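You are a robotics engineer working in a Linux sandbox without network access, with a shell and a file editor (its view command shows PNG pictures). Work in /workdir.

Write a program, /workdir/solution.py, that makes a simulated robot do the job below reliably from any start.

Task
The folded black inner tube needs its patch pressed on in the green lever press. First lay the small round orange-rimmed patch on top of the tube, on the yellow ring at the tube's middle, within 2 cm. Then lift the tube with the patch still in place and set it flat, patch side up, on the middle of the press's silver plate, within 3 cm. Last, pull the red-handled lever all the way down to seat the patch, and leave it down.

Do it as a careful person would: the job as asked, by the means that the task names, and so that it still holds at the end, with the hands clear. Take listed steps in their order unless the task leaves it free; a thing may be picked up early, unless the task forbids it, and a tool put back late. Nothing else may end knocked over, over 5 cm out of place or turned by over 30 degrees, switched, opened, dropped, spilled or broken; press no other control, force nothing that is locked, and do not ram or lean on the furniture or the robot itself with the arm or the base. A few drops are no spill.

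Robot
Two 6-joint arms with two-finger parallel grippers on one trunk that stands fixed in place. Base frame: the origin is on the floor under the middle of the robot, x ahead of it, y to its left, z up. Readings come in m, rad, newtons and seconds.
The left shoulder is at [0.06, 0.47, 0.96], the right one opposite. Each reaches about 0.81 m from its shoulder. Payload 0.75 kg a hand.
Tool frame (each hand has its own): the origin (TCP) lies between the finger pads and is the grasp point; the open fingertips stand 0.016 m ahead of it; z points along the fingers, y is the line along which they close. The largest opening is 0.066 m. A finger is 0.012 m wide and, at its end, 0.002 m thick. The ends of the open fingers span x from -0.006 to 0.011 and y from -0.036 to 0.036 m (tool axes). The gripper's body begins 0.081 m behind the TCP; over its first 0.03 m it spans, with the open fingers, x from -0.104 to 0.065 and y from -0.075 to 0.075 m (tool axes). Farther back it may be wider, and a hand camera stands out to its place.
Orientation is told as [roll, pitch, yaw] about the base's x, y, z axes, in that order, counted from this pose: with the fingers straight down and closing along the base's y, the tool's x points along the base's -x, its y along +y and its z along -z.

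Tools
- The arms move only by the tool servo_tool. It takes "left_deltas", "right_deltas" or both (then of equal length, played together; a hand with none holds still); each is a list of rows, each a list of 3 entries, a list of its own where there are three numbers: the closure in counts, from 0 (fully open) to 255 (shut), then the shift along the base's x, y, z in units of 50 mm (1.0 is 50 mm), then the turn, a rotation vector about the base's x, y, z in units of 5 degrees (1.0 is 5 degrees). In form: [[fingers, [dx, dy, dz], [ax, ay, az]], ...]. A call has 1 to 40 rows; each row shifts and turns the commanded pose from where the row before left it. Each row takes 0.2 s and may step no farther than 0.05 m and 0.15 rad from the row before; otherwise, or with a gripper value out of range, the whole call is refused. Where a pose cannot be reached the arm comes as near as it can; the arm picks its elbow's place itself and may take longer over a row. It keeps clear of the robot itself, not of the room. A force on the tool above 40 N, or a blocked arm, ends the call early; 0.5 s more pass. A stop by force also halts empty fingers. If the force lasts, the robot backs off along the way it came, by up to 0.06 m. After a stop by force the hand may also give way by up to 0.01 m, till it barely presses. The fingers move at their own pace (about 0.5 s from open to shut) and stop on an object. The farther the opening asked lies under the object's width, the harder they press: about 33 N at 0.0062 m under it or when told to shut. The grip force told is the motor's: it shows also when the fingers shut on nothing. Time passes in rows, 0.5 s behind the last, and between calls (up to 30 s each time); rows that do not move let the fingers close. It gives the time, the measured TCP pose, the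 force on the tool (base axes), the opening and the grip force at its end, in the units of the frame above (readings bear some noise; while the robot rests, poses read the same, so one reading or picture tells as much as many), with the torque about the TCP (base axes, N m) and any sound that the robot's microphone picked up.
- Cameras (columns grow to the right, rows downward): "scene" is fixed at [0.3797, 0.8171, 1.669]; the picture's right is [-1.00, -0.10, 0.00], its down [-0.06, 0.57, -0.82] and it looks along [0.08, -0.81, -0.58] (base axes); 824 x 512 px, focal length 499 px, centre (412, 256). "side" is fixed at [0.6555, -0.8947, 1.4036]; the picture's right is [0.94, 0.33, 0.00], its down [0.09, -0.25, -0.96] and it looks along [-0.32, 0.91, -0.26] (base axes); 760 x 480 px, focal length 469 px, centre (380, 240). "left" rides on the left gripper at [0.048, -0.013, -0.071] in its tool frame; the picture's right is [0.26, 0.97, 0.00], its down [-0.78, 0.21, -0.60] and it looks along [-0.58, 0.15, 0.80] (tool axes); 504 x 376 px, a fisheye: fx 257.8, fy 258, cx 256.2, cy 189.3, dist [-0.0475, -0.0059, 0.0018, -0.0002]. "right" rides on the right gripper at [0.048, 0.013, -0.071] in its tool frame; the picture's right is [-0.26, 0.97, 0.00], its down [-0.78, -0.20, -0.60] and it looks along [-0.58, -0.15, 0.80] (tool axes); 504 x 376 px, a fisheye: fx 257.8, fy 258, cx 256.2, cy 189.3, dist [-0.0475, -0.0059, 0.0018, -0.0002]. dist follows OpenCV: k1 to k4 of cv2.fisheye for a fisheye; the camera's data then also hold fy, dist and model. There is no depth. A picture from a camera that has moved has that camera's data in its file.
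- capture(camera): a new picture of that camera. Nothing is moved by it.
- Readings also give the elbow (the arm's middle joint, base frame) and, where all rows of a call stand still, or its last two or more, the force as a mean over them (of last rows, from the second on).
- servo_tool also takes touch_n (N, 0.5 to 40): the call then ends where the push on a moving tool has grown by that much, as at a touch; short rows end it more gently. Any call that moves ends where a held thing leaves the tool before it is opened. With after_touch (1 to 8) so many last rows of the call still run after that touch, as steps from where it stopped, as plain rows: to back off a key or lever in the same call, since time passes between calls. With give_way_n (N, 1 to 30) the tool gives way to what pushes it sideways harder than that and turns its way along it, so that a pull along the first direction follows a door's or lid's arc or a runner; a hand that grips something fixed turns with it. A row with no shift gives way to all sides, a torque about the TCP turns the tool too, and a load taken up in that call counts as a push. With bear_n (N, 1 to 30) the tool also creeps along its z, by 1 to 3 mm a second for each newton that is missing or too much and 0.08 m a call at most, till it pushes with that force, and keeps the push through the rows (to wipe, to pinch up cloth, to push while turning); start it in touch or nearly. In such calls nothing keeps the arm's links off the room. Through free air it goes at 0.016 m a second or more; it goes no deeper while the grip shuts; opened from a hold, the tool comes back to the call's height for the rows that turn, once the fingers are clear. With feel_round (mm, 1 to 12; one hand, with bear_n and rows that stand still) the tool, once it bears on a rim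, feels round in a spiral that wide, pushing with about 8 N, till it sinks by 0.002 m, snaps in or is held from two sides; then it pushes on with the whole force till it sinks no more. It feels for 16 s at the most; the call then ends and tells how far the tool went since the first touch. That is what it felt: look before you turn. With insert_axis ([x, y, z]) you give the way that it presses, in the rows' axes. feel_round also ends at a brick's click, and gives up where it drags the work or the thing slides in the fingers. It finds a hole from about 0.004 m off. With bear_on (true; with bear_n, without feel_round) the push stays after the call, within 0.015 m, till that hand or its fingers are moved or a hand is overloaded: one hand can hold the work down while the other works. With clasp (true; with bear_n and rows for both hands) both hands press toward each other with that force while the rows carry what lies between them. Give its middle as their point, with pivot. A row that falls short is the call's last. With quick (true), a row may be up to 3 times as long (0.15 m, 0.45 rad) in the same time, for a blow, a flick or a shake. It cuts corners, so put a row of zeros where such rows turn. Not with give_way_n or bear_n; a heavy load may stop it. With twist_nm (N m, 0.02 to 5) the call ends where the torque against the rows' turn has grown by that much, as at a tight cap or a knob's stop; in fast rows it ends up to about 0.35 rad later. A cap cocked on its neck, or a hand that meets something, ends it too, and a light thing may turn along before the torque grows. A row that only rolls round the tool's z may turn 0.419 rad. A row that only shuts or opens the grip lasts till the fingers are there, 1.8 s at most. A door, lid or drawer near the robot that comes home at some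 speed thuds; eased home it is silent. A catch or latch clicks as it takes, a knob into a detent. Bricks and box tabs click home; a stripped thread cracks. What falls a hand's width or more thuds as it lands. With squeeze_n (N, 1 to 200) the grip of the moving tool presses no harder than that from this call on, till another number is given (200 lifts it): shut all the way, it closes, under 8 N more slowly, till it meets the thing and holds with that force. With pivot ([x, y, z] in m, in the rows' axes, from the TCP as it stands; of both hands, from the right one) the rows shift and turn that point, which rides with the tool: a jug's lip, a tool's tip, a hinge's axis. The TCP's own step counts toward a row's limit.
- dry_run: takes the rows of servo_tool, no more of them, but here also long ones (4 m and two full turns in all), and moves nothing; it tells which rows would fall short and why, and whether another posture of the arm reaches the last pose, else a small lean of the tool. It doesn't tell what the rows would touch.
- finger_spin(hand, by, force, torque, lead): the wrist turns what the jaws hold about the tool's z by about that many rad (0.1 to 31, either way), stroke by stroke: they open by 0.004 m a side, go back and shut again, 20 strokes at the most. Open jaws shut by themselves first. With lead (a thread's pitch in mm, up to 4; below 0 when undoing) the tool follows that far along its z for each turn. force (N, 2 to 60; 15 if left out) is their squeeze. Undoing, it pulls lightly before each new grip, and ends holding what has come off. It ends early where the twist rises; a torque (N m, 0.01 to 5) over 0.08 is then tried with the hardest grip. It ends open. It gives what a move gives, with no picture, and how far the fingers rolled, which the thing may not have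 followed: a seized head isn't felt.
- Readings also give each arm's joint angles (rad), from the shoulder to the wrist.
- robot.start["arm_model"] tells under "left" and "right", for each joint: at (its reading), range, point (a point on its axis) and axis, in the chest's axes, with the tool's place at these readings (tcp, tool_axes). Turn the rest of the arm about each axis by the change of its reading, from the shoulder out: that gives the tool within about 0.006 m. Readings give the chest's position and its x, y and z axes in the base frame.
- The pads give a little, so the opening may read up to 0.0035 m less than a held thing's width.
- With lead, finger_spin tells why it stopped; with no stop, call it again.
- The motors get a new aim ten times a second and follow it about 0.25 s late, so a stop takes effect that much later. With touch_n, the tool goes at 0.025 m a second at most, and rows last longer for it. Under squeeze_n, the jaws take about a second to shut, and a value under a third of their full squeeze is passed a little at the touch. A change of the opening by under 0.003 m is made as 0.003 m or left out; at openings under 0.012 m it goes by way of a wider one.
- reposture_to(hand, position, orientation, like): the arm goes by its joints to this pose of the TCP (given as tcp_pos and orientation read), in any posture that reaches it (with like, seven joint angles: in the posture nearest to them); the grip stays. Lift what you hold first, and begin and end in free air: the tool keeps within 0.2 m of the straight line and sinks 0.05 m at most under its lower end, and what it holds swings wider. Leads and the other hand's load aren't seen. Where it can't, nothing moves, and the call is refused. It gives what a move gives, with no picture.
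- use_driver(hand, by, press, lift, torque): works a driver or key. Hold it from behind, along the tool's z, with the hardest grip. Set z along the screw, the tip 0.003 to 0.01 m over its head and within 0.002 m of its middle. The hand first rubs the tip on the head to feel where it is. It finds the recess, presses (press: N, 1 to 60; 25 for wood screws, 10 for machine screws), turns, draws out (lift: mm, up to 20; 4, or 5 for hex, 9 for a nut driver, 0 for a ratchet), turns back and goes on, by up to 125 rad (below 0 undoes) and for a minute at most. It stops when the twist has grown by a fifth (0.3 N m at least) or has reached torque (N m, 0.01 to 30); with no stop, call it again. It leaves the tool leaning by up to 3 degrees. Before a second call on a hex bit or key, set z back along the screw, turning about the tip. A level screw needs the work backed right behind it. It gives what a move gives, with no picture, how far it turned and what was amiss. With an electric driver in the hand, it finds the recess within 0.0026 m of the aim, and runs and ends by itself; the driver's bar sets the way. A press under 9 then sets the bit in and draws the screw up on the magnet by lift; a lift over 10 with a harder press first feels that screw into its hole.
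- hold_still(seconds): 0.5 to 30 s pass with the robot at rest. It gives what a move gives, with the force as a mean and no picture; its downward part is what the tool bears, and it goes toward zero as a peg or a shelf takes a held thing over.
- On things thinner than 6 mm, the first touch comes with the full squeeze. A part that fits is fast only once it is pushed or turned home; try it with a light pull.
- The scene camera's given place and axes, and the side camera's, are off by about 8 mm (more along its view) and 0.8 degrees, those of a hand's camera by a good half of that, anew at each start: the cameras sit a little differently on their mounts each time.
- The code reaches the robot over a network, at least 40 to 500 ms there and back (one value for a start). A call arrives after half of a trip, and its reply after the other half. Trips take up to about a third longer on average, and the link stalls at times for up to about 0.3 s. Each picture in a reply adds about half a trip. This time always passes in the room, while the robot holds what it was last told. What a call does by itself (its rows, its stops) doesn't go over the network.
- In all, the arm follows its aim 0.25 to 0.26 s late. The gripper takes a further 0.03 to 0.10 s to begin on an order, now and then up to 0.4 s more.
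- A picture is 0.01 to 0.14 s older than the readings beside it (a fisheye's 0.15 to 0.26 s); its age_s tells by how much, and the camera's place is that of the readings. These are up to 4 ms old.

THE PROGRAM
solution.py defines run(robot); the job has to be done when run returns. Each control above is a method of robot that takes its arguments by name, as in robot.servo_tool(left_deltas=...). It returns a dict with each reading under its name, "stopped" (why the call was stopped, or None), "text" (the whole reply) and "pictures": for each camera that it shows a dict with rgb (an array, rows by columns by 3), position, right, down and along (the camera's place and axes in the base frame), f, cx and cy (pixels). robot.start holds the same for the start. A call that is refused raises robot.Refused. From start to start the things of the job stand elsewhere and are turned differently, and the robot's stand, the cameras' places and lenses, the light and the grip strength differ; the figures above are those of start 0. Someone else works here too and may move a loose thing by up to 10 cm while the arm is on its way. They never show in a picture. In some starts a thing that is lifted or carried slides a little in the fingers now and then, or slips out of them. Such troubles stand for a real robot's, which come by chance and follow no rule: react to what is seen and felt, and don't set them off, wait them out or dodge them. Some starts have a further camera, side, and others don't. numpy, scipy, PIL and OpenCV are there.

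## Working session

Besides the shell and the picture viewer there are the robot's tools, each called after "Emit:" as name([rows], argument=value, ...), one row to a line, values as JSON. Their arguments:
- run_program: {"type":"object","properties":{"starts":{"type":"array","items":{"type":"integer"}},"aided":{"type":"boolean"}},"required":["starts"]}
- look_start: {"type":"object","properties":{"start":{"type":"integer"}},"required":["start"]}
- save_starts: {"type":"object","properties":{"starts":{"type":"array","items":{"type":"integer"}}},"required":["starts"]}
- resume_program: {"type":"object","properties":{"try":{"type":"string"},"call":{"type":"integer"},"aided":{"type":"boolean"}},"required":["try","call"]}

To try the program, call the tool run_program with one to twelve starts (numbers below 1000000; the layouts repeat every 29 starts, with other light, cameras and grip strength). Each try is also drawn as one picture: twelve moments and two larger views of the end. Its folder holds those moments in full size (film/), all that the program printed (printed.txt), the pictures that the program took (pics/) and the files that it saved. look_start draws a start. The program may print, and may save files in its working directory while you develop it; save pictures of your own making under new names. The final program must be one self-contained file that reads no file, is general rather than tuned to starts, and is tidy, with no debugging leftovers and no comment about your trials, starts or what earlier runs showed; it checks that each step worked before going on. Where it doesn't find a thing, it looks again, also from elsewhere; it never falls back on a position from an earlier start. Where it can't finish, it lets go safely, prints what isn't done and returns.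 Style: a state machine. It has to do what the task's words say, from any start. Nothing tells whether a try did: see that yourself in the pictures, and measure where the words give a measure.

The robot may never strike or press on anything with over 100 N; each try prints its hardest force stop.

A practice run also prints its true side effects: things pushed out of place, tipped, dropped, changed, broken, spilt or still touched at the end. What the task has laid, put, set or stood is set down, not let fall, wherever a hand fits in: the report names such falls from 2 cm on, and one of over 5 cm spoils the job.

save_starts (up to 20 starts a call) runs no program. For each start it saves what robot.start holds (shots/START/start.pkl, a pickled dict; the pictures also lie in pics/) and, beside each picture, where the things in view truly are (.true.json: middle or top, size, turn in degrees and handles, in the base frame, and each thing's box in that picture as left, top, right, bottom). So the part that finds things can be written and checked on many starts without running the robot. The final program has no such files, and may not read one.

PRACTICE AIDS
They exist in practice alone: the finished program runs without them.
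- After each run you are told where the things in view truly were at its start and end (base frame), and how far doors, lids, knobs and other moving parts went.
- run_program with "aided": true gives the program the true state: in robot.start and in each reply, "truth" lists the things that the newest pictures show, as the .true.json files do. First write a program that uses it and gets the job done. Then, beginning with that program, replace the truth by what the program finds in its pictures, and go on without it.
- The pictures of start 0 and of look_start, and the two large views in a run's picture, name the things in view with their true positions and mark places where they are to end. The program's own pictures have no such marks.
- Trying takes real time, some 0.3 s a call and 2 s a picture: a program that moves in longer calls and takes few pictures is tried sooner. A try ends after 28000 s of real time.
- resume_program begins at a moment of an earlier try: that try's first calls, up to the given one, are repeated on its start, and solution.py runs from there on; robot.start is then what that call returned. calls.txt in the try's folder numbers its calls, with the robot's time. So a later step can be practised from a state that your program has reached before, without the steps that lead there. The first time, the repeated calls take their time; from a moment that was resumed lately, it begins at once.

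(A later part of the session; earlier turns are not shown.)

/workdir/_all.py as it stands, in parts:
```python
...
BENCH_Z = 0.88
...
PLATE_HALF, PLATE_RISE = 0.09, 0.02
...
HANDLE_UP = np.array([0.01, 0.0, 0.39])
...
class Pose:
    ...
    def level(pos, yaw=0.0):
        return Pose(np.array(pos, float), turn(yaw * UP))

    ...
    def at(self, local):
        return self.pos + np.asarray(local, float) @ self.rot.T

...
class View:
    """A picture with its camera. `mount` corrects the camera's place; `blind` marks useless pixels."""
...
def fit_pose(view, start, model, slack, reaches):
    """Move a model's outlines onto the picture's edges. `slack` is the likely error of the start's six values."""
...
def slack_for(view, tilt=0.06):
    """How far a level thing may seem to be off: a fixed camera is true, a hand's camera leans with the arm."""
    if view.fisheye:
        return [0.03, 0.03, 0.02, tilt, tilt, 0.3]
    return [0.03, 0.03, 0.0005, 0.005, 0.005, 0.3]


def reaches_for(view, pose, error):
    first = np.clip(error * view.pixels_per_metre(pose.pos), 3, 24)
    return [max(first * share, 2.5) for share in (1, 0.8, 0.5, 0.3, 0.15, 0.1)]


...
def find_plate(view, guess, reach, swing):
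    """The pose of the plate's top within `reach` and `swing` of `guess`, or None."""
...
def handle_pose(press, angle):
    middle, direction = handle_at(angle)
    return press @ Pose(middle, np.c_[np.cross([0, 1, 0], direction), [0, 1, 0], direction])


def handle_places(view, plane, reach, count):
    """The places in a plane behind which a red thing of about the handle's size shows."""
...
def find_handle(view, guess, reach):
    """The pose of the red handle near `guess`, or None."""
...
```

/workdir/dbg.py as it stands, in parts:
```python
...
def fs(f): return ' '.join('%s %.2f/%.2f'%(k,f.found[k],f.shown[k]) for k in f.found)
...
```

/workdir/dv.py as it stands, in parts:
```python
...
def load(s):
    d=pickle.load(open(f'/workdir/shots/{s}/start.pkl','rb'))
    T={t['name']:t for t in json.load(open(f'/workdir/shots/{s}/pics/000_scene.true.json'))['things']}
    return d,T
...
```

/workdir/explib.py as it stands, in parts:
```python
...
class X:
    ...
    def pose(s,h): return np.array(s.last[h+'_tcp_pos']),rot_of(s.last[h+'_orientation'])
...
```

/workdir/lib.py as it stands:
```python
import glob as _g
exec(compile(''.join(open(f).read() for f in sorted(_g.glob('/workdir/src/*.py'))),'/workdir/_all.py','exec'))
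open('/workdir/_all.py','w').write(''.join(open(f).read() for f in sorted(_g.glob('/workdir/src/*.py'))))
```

Emit:
run_program(starts=[2,3,7,12], aided=true)

```text
start 2: the program ran to its end; ended at 45 s after 29 calls; force stops 3, the hardest at 41 N; side effects: none; picture: runs/008_start2/film.png
truly, at the start (base frame, m): tube patch middle [0.554, -0.091, 0.881], turned 75.0 degrees; folded inner tube middle [0.571, 0.092, 0.897], turned 90.0 degrees; vulcaniser plate top [0.64, 0.3, 0.9], turned -90.0 degrees; tube vulcaniser clamp lever middle [0.709, 0.3, 1.116], turned to 0.0 degrees (shut 0.0, open 40.0); tube vulcaniser switch middle [0.486, 0.42, 0.83], turned to 0.0 degrees (shut 0.0, open 90.0)
truly, at the end (base frame, m): tube patch middle [0.554, -0.091, 0.881], turned 75.0 degrees; folded inner tube middle [0.571, 0.092, 0.897], turned 90.0 degrees; vulcaniser plate top [0.64, 0.3, 0.9], turned -90.0 degrees; tube vulcaniser clamp lever middle [0.681, 0.3, 1.003], turned to 40.0 degrees (shut 0.0, open 40.0); tube vulcaniser switch middle [0.486, 0.42, 0.83], turned to 0.0 degrees (shut 0.0, open 90.0)
truly, parts that move: tube vulcaniser clamp lever turns from 0 (shut) to 40 (open) degrees: 0 at the start, 0 to 40 on the way, 40 at the end; tube vulcaniser switch turns from 0 (shut) to 90 (open) degrees: 0 at the start, 0 to 0 on the way, 0 at the end
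mount [0.7, 1.1, -5.9]
az -6.0 tilt 100.0 stretch 0.8717376377294828
err [3.6, -2.1, -4.3] [0.456, -0.133, 0.0, 1.813, -2.236, 0.443, 2.225]
3 far lever 0.0 true [-5.9, 1.6, 111.9] seen [-4.8, -11.0, 111.5] F [-0.8, -1.3, -8.6] w 66.0 
6 near lever 0.0 true [-1.9, 12.2, 44.3] seen [-1.5, 1.6, 41.0] F [-14.2, 6.2, -5.6] w 66.0 
10 at lever 0.0 true [-2.9, 10.4, -13.0] seen None F [5.2, -4.0, -4.0] w 66.0 
12 shut lever 0.0 true [-1.3, 9.3, -13.0] seen None F [7.6, -0.8, 0.7] w 23.0 
14 arc 4 err [2.5, 0.2, 0.1] lever 3.6 true [-1.6, 9.0, -13.5] seen None F [27.6, -7.4, 4.6] w 23.1 
16 arc 10 err [1.4, 0.6, -4.1] lever 10.4 true [-1.0, 8.5, -15.5] seen None F [30.5, -9.1, 2.5] w 23.1 
18 arc 20 err [2.4, 1.2, -8.4] lever 21.1 true [0.8, 7.7, -17.5] seen None F [38.2, -10.7, -0.9] w 23.1 
20 arc 30 err [25.2, 1.3, 27.1] lever 23.7 true [0.5, 7.5, -18.7] seen None F [-16.7, 5.6, -2.5] w 23.1 stopped in row 3 (left hand): the force on the tool passed its limit a
22 arc 38 err [7.1, 2.2, -3.0] lever 37.9 true [4.7, 6.7, -16.1] seen None F [23.7, -5.1, 1.0] w 23.7 
24 arc 41 err [3.3, 2.6, 5.2] lever 40.0 true [8.7, 7.0, -11.3] seen None F [4.6, -0.3, 0.3] w 22.7 stopped in row 4 (left hand): the force on the tool passed its limit a
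26 arc 44 err [7.1, 2.6, 22.0] lever 40.0 true [8.6, 7.0, -11.4] seen None F [6.4, -1.6, 0.0] w 22.9 stopped in row 5 (left hand): the force on the tool passed its limit a
[0.524, 0.086, 0.0, 2.154, -2.621, 0.965, 2.721]
40.0

start 3: the program ran to its end; ended at 33 s after 31 calls; force stops 3, the hardest at 41 N; side effects: none; picture: runs/008_start3/film.png
truly, at the start (base frame, m): tube patch middle [0.321, -0.095, 0.881], turned -22.0 degrees; folded inner tube middle [0.479, -0.08, 0.897], turned 90.0 degrees; vulcaniser plate top [0.44, 0.2, 0.9], turned -90.0 degrees; tube vulcaniser clamp lever middle [0.509, 0.2, 1.116], turned to 0.0 degrees (shut 0.0, open 40.0); tube vulcaniser switch middle [0.286, 0.32, 0.83], turned to 0.0 degrees (shut 0.0, open 90.0)
truly, at the end (base frame, m): tube patch middle [0.321, -0.095, 0.881], turned -22.0 degrees; folded inner tube middle [0.479, -0.08, 0.897], turned 90.0 degrees; vulcaniser plate top [0.44, 0.2, 0.9], turned -90.0 degrees; tube vulcaniser clamp lever middle [0.481, 0.2, 1.003], turned to 40.0 degrees (shut 0.0, open 40.0); tube vulcaniser switch middle [0.286, 0.32, 0.83], turned to 0.0 degrees (shut 0.0, open 90.0)
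truly, parts that move: tube vulcaniser clamp lever turns from 0 (shut) to 40 (open) degrees: 0 at the start, 0 to 40 on the way, 40 at the end; tube vulcaniser switch turns from 0 (shut) to 90 (open) degrees: 0 at the start, 0 to 0 on the way, 0 at the end
mount [-2.3, -3.0, 1.5]
az -6.0 tilt 100.0 stretch 0.729564911502628
err [1.3, -3.5, -9.0] [1.237, -0.34, 0.0, 2.028, -1.806, 1.161, 1.749]
2 far lever 0.0 true [-9.8, 4.0, 114.8] seen [-13.9, 0.0, 116.7] F [-2.0, 10.4, -5.8] w 66.1 
5 near lever 0.0 true [1.8, 8.2, 41.3] seen [-1.8, 5.6, 41.9] F [1.7, -0.1, -6.7] w 66.1 
8 at lever 0.0 true [3.0, 1.8, -17.6] seen None F [-5.4, 8.3, -3.1] w 66.1 
10 shut lever 0.0 true [4.0, 2.3, -17.4] seen None F [-2.4, 2.1, -0.8] w 22.9 
12 arc 4 err [4.0, -0.1, 2.1] lever 3.3 true [4.4, 2.4, -18.1] seen None F [11.5, -7.2, 11.1] w 22.9 
14 arc 10 err [1.1, -0.3, -2.9] lever 10.4 true [5.3, 2.4, -19.5] seen None F [11.1, -7.8, 7.5] w 22.9 
16 arc 20 err [2.6, -0.4, -6.2] lever 20.8 true [6.8, 2.3, -20.9] seen None F [17.1, -10.8, 3.0] w 22.9 
18 arc 30 err [1.8, 0.4, -1.4] lever 30.3 true [12.4, 2.0, -17.1] seen None F [31.3, -12.6, -0.2] w 22.9 
20 arc 38 err [-1.4, -0.4, 0.3] lever 38.4 true [16.8, 2.9, -13.4] seen None F [28.1, -12.9, 0.2] w 22.9 
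22 arc 41 err [-0.1, 0.1, 8.2] lever 40.0 true [17.2, 2.9, -12.5] seen None F [32.3, -15.6, 6.6] w 22.6 
24 arc 44 err [3.5, 0.0, 24.8] lever 40.0 true [17.0, 3.3, -12.3] seen None F [1.9, -0.7, -0.5] w 22.6 stopped in row 3 (left hand): the force on the tool passed its limit a
26 arc 47 err [5.9, 0.4, 42.0] lever 40.0 true [16.9, 3.4, -12.1] seen None F [5.4, -3.8, -0.7] w 22.6 stopped in row 6 (left hand): the force on the tool passed its limit a
28 arc 50 err [7.8, 0.5, 59.3] lever 40.0 true [16.9, 3.5, -12.2] seen None F [5.9, -4.3, 0.5] w 22.6 stopped in row 6 (left hand): the force on the tool passed its limit a
[1.274, -0.052, 0.0, 2.347, -2.03, 1.478, 2.407]
40.0

start 7: the program ran to its end; ended at 37 s after 28 calls; force stops 2, the hardest at 42 N; side effects: none; picture: runs/008_start7/film.png
truly, at the start (base frame, m): tube patch middle [0.438, -0.202, 0.881], turned -80.0 degrees; folded inner tube middle [0.523, -0.062, 0.897], turned 90.0 degrees; vulcaniser plate top [0.54, 0.2, 0.9], turned -90.0 degrees; tube vulcaniser clamp lever middle [0.609, 0.2, 1.116], turned to 0.0 degrees (shut 0.0, open 40.0); tube vulcaniser switch middle [0.386, 0.32, 0.83], turned to 0.0 degrees (shut 0.0, open 90.0)
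truly, at the end (base frame, m): tube patch middle [0.438, -0.202, 0.881], turned -80.0 degrees; folded inner tube middle [0.523, -0.062, 0.897], turned 90.0 degrees; vulcaniser plate top [0.54, 0.2, 0.9], turned -90.0 degrees; tube vulcaniser clamp lever middle [0.581, 0.2, 1.003], turned to 40.0 degrees (shut 0.0, open 40.0); tube vulcaniser switch middle [0.386, 0.32, 0.83], turned to 0.0 degrees (shut 0.0, open 90.0)
truly, parts that move: tube vulcaniser clamp lever turns from 0 (shut) to 40 (open) degrees: 0 at the start, 0 to 40 on the way, 40 at the end; tube vulcaniser switch turns from 0 (shut) to 90 (open) degrees: 0 at the start, 0 to 0 on the way, 0 at the end
mount [1.5, 7.4, -1.5]
az -6.0 tilt 100.0 stretch 0.8208617797317761
err [2.6, -3.5, -4.0] [0.918, -0.18, 0.0, 1.861, -1.894, 0.857, 1.857]
3 far lever 0.0 true [-5.3, 3.3, 112.7] seen [-0.3, 16.4, 121.1] F [-1.2, -2.3, -9.5] w 66.0 
6 near lever 0.0 true [-9.4, -12.1, 34.8] seen [-5.9, -1.2, 42.5] F [-8.7, 9.4, -6.3] w 66.0 
9 at lever 0.0 true [-4.9, -9.8, -23.7] seen None F [-12.3, 9.0, -7.4] w 66.0 
11 shut lever 0.0 true [-3.8, -9.9, -23.8] seen None F [-10.0, 5.1, 0.4] w 24.1 
13 arc 4 err [5.8, 0.0, 4.0] lever 2.8 true [-4.0, -9.9, -24.0] seen None F [18.0, -11.1, 13.8] w 23.1 
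15 arc 10 err [1.0, 0.3, -2.5] lever 10.2 true [-3.4, -10.2, -25.0] seen None F [18.7, -12.4, 11.9] w 23.4 
17 arc 20 err [2.8, 0.9, -3.0] lever 20.1 true [-1.6, -10.9, -25.3] seen None F [21.1, -15.8, 8.0] w 25.1 
19 arc 30 err [8.3, 2.1, 6.6] lever 27.6 true [-3.1, -11.7, -22.7] seen None F [-8.5, 4.1, -0.2] w 25.7 stopped in row 9 (left hand): the arm was blocked (hand on something o
21 arc 38 err [6.8, 3.0, 10.1] lever 35.5 true [-0.1, -12.7, -22.0] seen None F [22.9, -15.4, 9.5] w 26.1 
23 arc 41 err [3.9, 2.8, 5.5] lever 40.0 true [5.6, -12.5, -22.2] seen None F [5.8, -9.7, 3.9] w 27.7 stopped in row 6 (left hand): the force on the tool passed its limit a
25 arc 44 err [7.3, 2.0, 24.5] lever 40.0 true [6.8, -11.9, -22.4] seen None F [5.1, -8.1, 1.5] w 25.4 stopped in row 5 (left hand): the force on the tool passed its limit a
[0.909, 0.054, 0.0, 2.196, -2.251, 1.178, 2.395]
40.0

start 12: the program ran to its end; ended at 45 s after 33 calls; force stops 2, the hardest at 40 N; side effects: none; picture: runs/008_start12/film.png
truly, at the start (base frame, m): tube patch middle [0.533, -0.079, 0.881], turned -71.0 degrees; folded inner tube middle [0.431, 0.063, 0.897], turned 90.0 degrees; vulcaniser plate top [0.54, 0.3, 0.9], turned -90.0 degrees; tube vulcaniser clamp lever middle [0.609, 0.3, 1.116], turned to 0.0 degrees (shut 0.0, open 40.0); tube vulcaniser switch middle [0.386, 0.42, 0.83], turned to 0.0 degrees (shut 0.0, open 90.0)
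truly, at the end (base frame, m): tube patch middle [0.533, -0.079, 0.881], turned -71.0 degrees; folded inner tube middle [0.431, 0.063, 0.897], turned 90.0 degrees; vulcaniser plate top [0.54, 0.3, 0.9], turned -90.0 degrees; tube vulcaniser clamp lever middle [0.581, 0.3, 1.003], turned to 40.0 degrees (shut 0.0, open 40.0); tube vulcaniser switch middle [0.386, 0.42, 0.83], turned to 0.0 degrees (shut 0.0, open 90.0)
truly, parts that move: tube vulcaniser clamp lever turns from 0 (shut) to 40 (open) degrees: 0 at the start, 0 to 40 on the way, 40 at the end; tube vulcaniser switch turns from 0 (shut) to 90 (open) degrees: 0 at the start, 0 to 0 on the way, 0 at the end
mount [2.0, 1.8, 4.7]
az -6.0 tilt 100.0 stretch 0.7510415757641199
err [0.7, -1.7, -1.4] [0.649, -0.428, 0.0, 2.073, -1.995, 0.593, 1.965]
3 far lever 0.0 true [-2.1, 1.9, 114.3] seen [-22.4, -46.2, 127.7] F [-0.7, -1.4, -9.4] w 65.9 
7 near lever 0.0 true [21.7, 49.4, 31.6] seen [9.5, 16.0, 27.6] F [-0.6, -2.5, -5.9] w 65.9 
10 at lever 0.0 true [10.8, 34.0, -12.4] seen None F [-14.3, 5.6, -9.5] w 65.9 
12 shut lever -0.0 true [11.8, 33.5, -13.0] seen None F [-13.7, 6.7, 0.0] w 25.9 
14 arc 4 err [4.4, 0.0, 3.0] lever 2.9 true [13.2, 33.1, -12.5] seen None F [17.1, -7.5, 12.1] w 24.3 
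16 arc 10 err [0.6, 0.9, -1.8] lever 9.4 true [11.3, 32.8, -10.1] seen None F [15.5, -8.5, 9.1] w 24.8 
18 arc 20 err [1.4, 0.8, -2.0] lever 19.0 true [11.2, 33.1, -9.1] seen None F [18.3, -9.2, 7.8] w 24.6 
20 arc 30 err [1.2, 0.6, -3.3] lever 29.3 true [11.8, 34.0, -9.2] seen None F [26.2, -8.2, 1.5] w 24.3 
22 arc 38 err [-4.4, -0.8, 4.9] lever 36.4 true [18.6, 35.8, -3.4] seen None F [19.0, -3.3, 3.9] w 24.0 
24 arc 41 err [-4.2, -1.5, 0.9] lever 40.0 true [19.2, 36.0, -4.0] seen None F [-2.4, -1.4, 3.0] w 23.5 
26 arc 44 err [-1.4, -1.8, 17.6] lever 40.0 true [19.0, 36.6, -3.8] seen None F [6.8, -7.2, 16.1] w 23.5 
28 arc 47 err [0.7, -2.3, 34.0] lever 40.0 true [18.0, 37.5, -3.1] seen None F [2.0, -1.8, -0.4] w 23.8 stopped in row 5 (left hand): the force on the tool passed its limit a
30 arc 50 err [1.4, -2.8, 49.7] lever 40.0 true [16.2, 38.6, -2.0] seen None F [-0.6, 2.9, 0.0] w 24.0 stopped in row 7 (left hand): the force on the tool passed its limit a
[0.84, -0.105, 0.0, 2.426, -2.403, 1.222, 2.625]
40.0
```

```bash
cd /workdir && cat > d6.py <<'E'
from dbg import *
from dv import load
for s in (28,39,30,2):
    d,T=load(s); v=View(d['pictures']['scene']); PL=Pose.level(T['vulcaniser plate']['top'])
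    plane = Pose.level([0.55, 0.1, BENCH_Z + PLATE_RISE + HANDLE_UP[2]])
    for place in handle_places(v, plane, 0.45, 5):
        g=Pose.level(plane.at(place) - HANDLE_UP); p=find_plate(v,g,.04,.6)
        print(s,np.round(g.pos-PL.pos,3),p and (np.round(p.pos-PL.pos,3),np.degrees(p.yaw)), p and find_handle(v, handle_pose(p, 0.0), 0.03) is not None)
        if p is not None:
            f=fit_pose(v,handle_pose(p,0),handle_model,[0.02] * 3 + [0.03] * 3, reaches_for(v, p, 0.02)); print('   ',fs(f))
    f=fit_pose(v,PL,plate_model,slack_for(v),reaches_for(v,PL,.02)); print(fs(f),f.pose.pos-PL.pos)
E
python3 d6.py; grep -h lean runs/005*/printed.txt | cut -c1-150 | head -40
```

```text
28 [-0.01   0.092  0.   ] None None
28 [ 0.03  -0.036  0.   ] (array([0.008, 0.002, 0.   ]), np.float64(-0.3767465851452633)) False
    handle 0.50/1.00
28 [-0.418 -0.332  0.   ] None None
bright 0.99/1.00 grey 1.00/1.00 [8.47885209e-03 1.64242397e-03 2.96944867e-05]
39 [0.    0.004 0.   ] (array([ 0.004, -0.003, -0.   ]), np.float64(-0.12885161083081834)) True
    handle 0.83/1.00
bright 0.74/1.00 grey 0.94/1.00 [ 3.89024637e-03 -2.86037046e-03 -2.15129465e-05]
30 [-0.06   0.076  0.   ] (array([-0.002,  0.018,  0.   ]), np.float64(1.6072562373113521)) True
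    handle 0.60/1.00
30 [0.016 0.    0.   ] (array([-0.002,  0.018,  0.   ]), np.float64(1.1932524632291277)) True
    handle 0.62/1.00
30 [-0.288 -0.496  0.   ] None None
30 [-0.456 -0.576  0.   ] None None
30 [-0.172 -0.096  0.   ] None None
bright 0.89/1.00 grey 0.81/1.00 [-1.63192834e-03  1.75946032e-02  7.65059059e-05]
2 [-0.094 -0.698  0.   ] None None
2 [-0.506 -0.202  0.   ] None None
2 [-0.01  -0.014  0.   ] (array([ 0.004, -0.014,  0.   ]), np.float64(-0.25914474970507523)) True
    handle 1.00/1.00
2 [-0.55   0.298  0.   ] None None
bright 0.68/0.85 grey 0.59/0.85 [ 4.08729562e-03 -1.36941221e-02  9.19257312e-05]
3 high seen-true [-1.0, 3.8, 5.8] lean [-1.0, -1.5] tips [[-25.1, -36.8, 69.0], [-25.3, 29.2, 70.0]] readz 954.7 F [2.3, 1.1, 6.9] w 66.0 tr 0.881 0 
5 mid seen-true [-2.2, 5.0, 3.6] lean [-1.0, -1.6] tips [[-4.9, -35.9, 26.1], [-5.3, 30.1, 26.3]] readz 909.7 F [-10.9, -11.1, 0.1] w 66.0 tr 0.881 0 
8 low seen-true [-2.7, 5.3, 2.9] lean [-1.1, -1.6] tips [[1.1, -32.9, 13.9], [0.9, 33.1, 13.9]] readz 896.8 F [1.6, 1.6, 5.2] w 66.0 tr 0.881 0 
12 low seen-true [-2.8, 5.7, 2.7] lean [-1.0, -1.8] tips [[-0.6, -28.8, 5.1], [-0.5, 27.3, 5.1]] readz 887.8 F [2.8, 2.8, 6.1] w 56.1 tr 0.881 0 
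14 down seen-true [-3.1, 5.6, 2.6] lean [-0.8, -1.7] tips [[0.2, -28.9, 2.1], [0.4, 27.2, 1.9]] readz 884.6 F [3.0, 2.1, 6.5] w 56.1 tr 0.881 0 
16 down seen-true [-3.0, 5.6, 2.3] lean [-0.8, -1.9] tips [[0.2, -28.1, 1.3], [0.4, 28.0, 1.0]] readz 883.5 F [1.7, 1.8, 6.5] w 56.1 tr 0.881 0 
18 down seen-true [-3.3, 5.4, 3.0] lean [-0.7, -1.7] tips [[0.8, -26.3, -1.7], [0.5, 29.5, -1.7]] readz 881.3 F [3.8, 4.5, 13.2] w 55.8 tr 0.881 0 
20 down seen-true [-3.2, 5.4, 2.7] lean [-0.9, -1.7] tips [[0.7, -26.2, -1.6], [0.4, 29.6, -1.4]] readz 881.2 F [0.6, 1.7, 13.9] w 55.8 tr 0.881 0 
22 shut seen-true [-3.4, 5.3, 2.2] lean [-0.7, -1.9] tips [[1.0, -21.2, -1.1], [0.9, 21.4, -0.9]] readz 881.2 F [-3.7, -2.3, 8.7] w 42.6 tr 0.881 0 
24 lift seen-true [-3.0, 5.4, 2.5] lean [-0.7, -1.9] tips [[1.1, -21.3, -1.4], [0.8, 21.3, -1.2]] readz 881.2 F [-7.5, -6.8, -4.2] w 42.6 tr 0.881 0 
26 lift seen-true [-3.2, 5.3, 2.7] lean [-0.9, -0.8] tips [[1.1, -21.7, -1.5], [0.9, 21.2, -1.4]] readz 888.3 F [-1.5, -1.9, -8.2] w 42.9 tr 0.888 1 
28 wait seen-true [-3.3, 5.4, 2.3] lean [-1.0, -1.1] tips [[-0.4, -21.8, -4.2], [-0.6, 21.1, -3.9]] readz 888.3 F [-1.5, -1.9, -8.2] w 42.9 tr 0.891 1
30 lower seen-true [-2.6, 4.9, 2.4] lean [-0.7, -2.8] tips [[1.3, -21.5, -1.2], [1.2, 21.4, -1.3]] readz 885.2 F [4.7, 3.1, 5.5] w 42.9 tr 0.885 1 
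32 open seen-true [-2.7, 5.7, 2.8] lean [-0.8, -1.6] tips [[1.1, -27.9, 0.9], [0.9, 27.9, 0.8]] readz 883.6 F [5.2, 3.3, 5.6] w 55.8 tr 0.881 0 
3 high seen-true [-1.7, -2.1, -2.2] lean [0.8, 0.7] tips [[-28.6, -31.5, 72.2], [-28.7, 34.5, 71.1]] readz 949.8 F [-17.6, -12.7, -2.2] w 66.0 tr 0.88
5 mid seen-true [-1.1, -1.4, -1.6] lean [0.9, 0.8] tips [[-1.2, -30.5, 29.4], [-1.1, 35.5, 29.3]] readz 907.8 F [-23.4, -14.2, -2.3] w 66.0 tr 0.881 0
10 low seen-true [0.1, -1.8, -2.0] lean [1.0, 0.7] tips [[-2.3, -32.9, 7.7], [-2.3, 33.1, 7.5]] readz 885.7 F [-11.9, -8.5, -1.9] w 66.0 tr 0.881 0 
16 low seen-true [-0.2, -2.3, -2.1] lean [1.1, 0.7] tips [[-0.6, -28.0, 1.9], [-0.7, 28.1, 1.7]] readz 879.8 F [4.5, 2.6, 4.0] w 56.1 tr 0.881 0 
18 down seen-true [0.3, -1.9, -2.3] lean [1.3, 0.5] tips [[-1.4, -28.1, 0.5], [-1.5, 28.0, 0.1]] readz 878.0 F [-8.7, -4.3, 2.6] w 56.1 tr 0.881 0 
20 down seen-true [0.3, -1.7, -2.1] lean [1.1, 0.7] tips [[0.6, -28.2, -0.1], [0.7, 27.9, -0.1]] readz 877.8 F [3.6, 3.9, 7.2] w 56.1 tr 0.881 0 
22 down seen-true [0.4, -1.6, -2.2] lean [1.2, 0.7] tips [[0.6, -28.2, -0.1], [0.7, 27.7, 0.2]] readz 877.8 F [-7.7, -3.5, 9.1] w 55.9 tr 0.881 0 
24 down seen-true [0.4, -1.6, -2.2] lean [1.2, 0.7] tips [[0.5, -28.2, -0.1], [0.6, 27.7, 0.2]] readz 877.9 F [-15.6, -8.5, 5.3] w 55.9 tr 0.881 0 
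26 shut seen-true [0.7, -1.8, -2.1] lean [1.3, 0.7] tips [[0.8, -21.5, -0.1], [0.8, 21.4, -0.2]] readz 877.7 F [-1.0, -0.7, 8.8] w 42.9 tr 0.881 0 
28 lift seen-true [0.4, -1.8, -2.0] lean [1.4, 1.0] tips [[1.0, -21.4, 0.1], [1.1, 21.5, -0.0]] readz 879.0 F [-19.5, -13.4, -2.7] w 42.9 tr 0.882 1 
30 lift seen-true [0.4, -1.6, -1.8] lean [1.4, 1.1] tips [[0.9, -21.5, 0.4], [1.0, 21.4, 0.2]] readz 888.5 F [-17.6, -11.6, -3.7] w 42.9 tr 0.891 1 
32 wait seen-true [-0.5, -2.1, -2.3] lean [1.4, 1.0] tips [[0.6, -21.9, -1.1], [0.7, 21.0, -1.2]] readz 888.5 F [-17.6, -11.6, -3.7] w 42.9 tr 0.893 1
34 lower seen-true [-0.3, -2.5, -2.1] lean [1.3, 0.4] tips [[1.3, -21.4, -0.1], [1.4, 21.5, -0.2]] readz 880.7 F [4.4, 1.7, 6.2] w 42.9 tr 0.884 0 
36 open seen-true [-0.1, -1.5, -1.8] lean [1.3, 0.7] tips [[-0.3, -28.1, 1.3], [-0.2, 27.8, 1.2]] readz 879.4 F [-4.5, -2.9, -0.9] w 55.9 tr 0.881 0 
```

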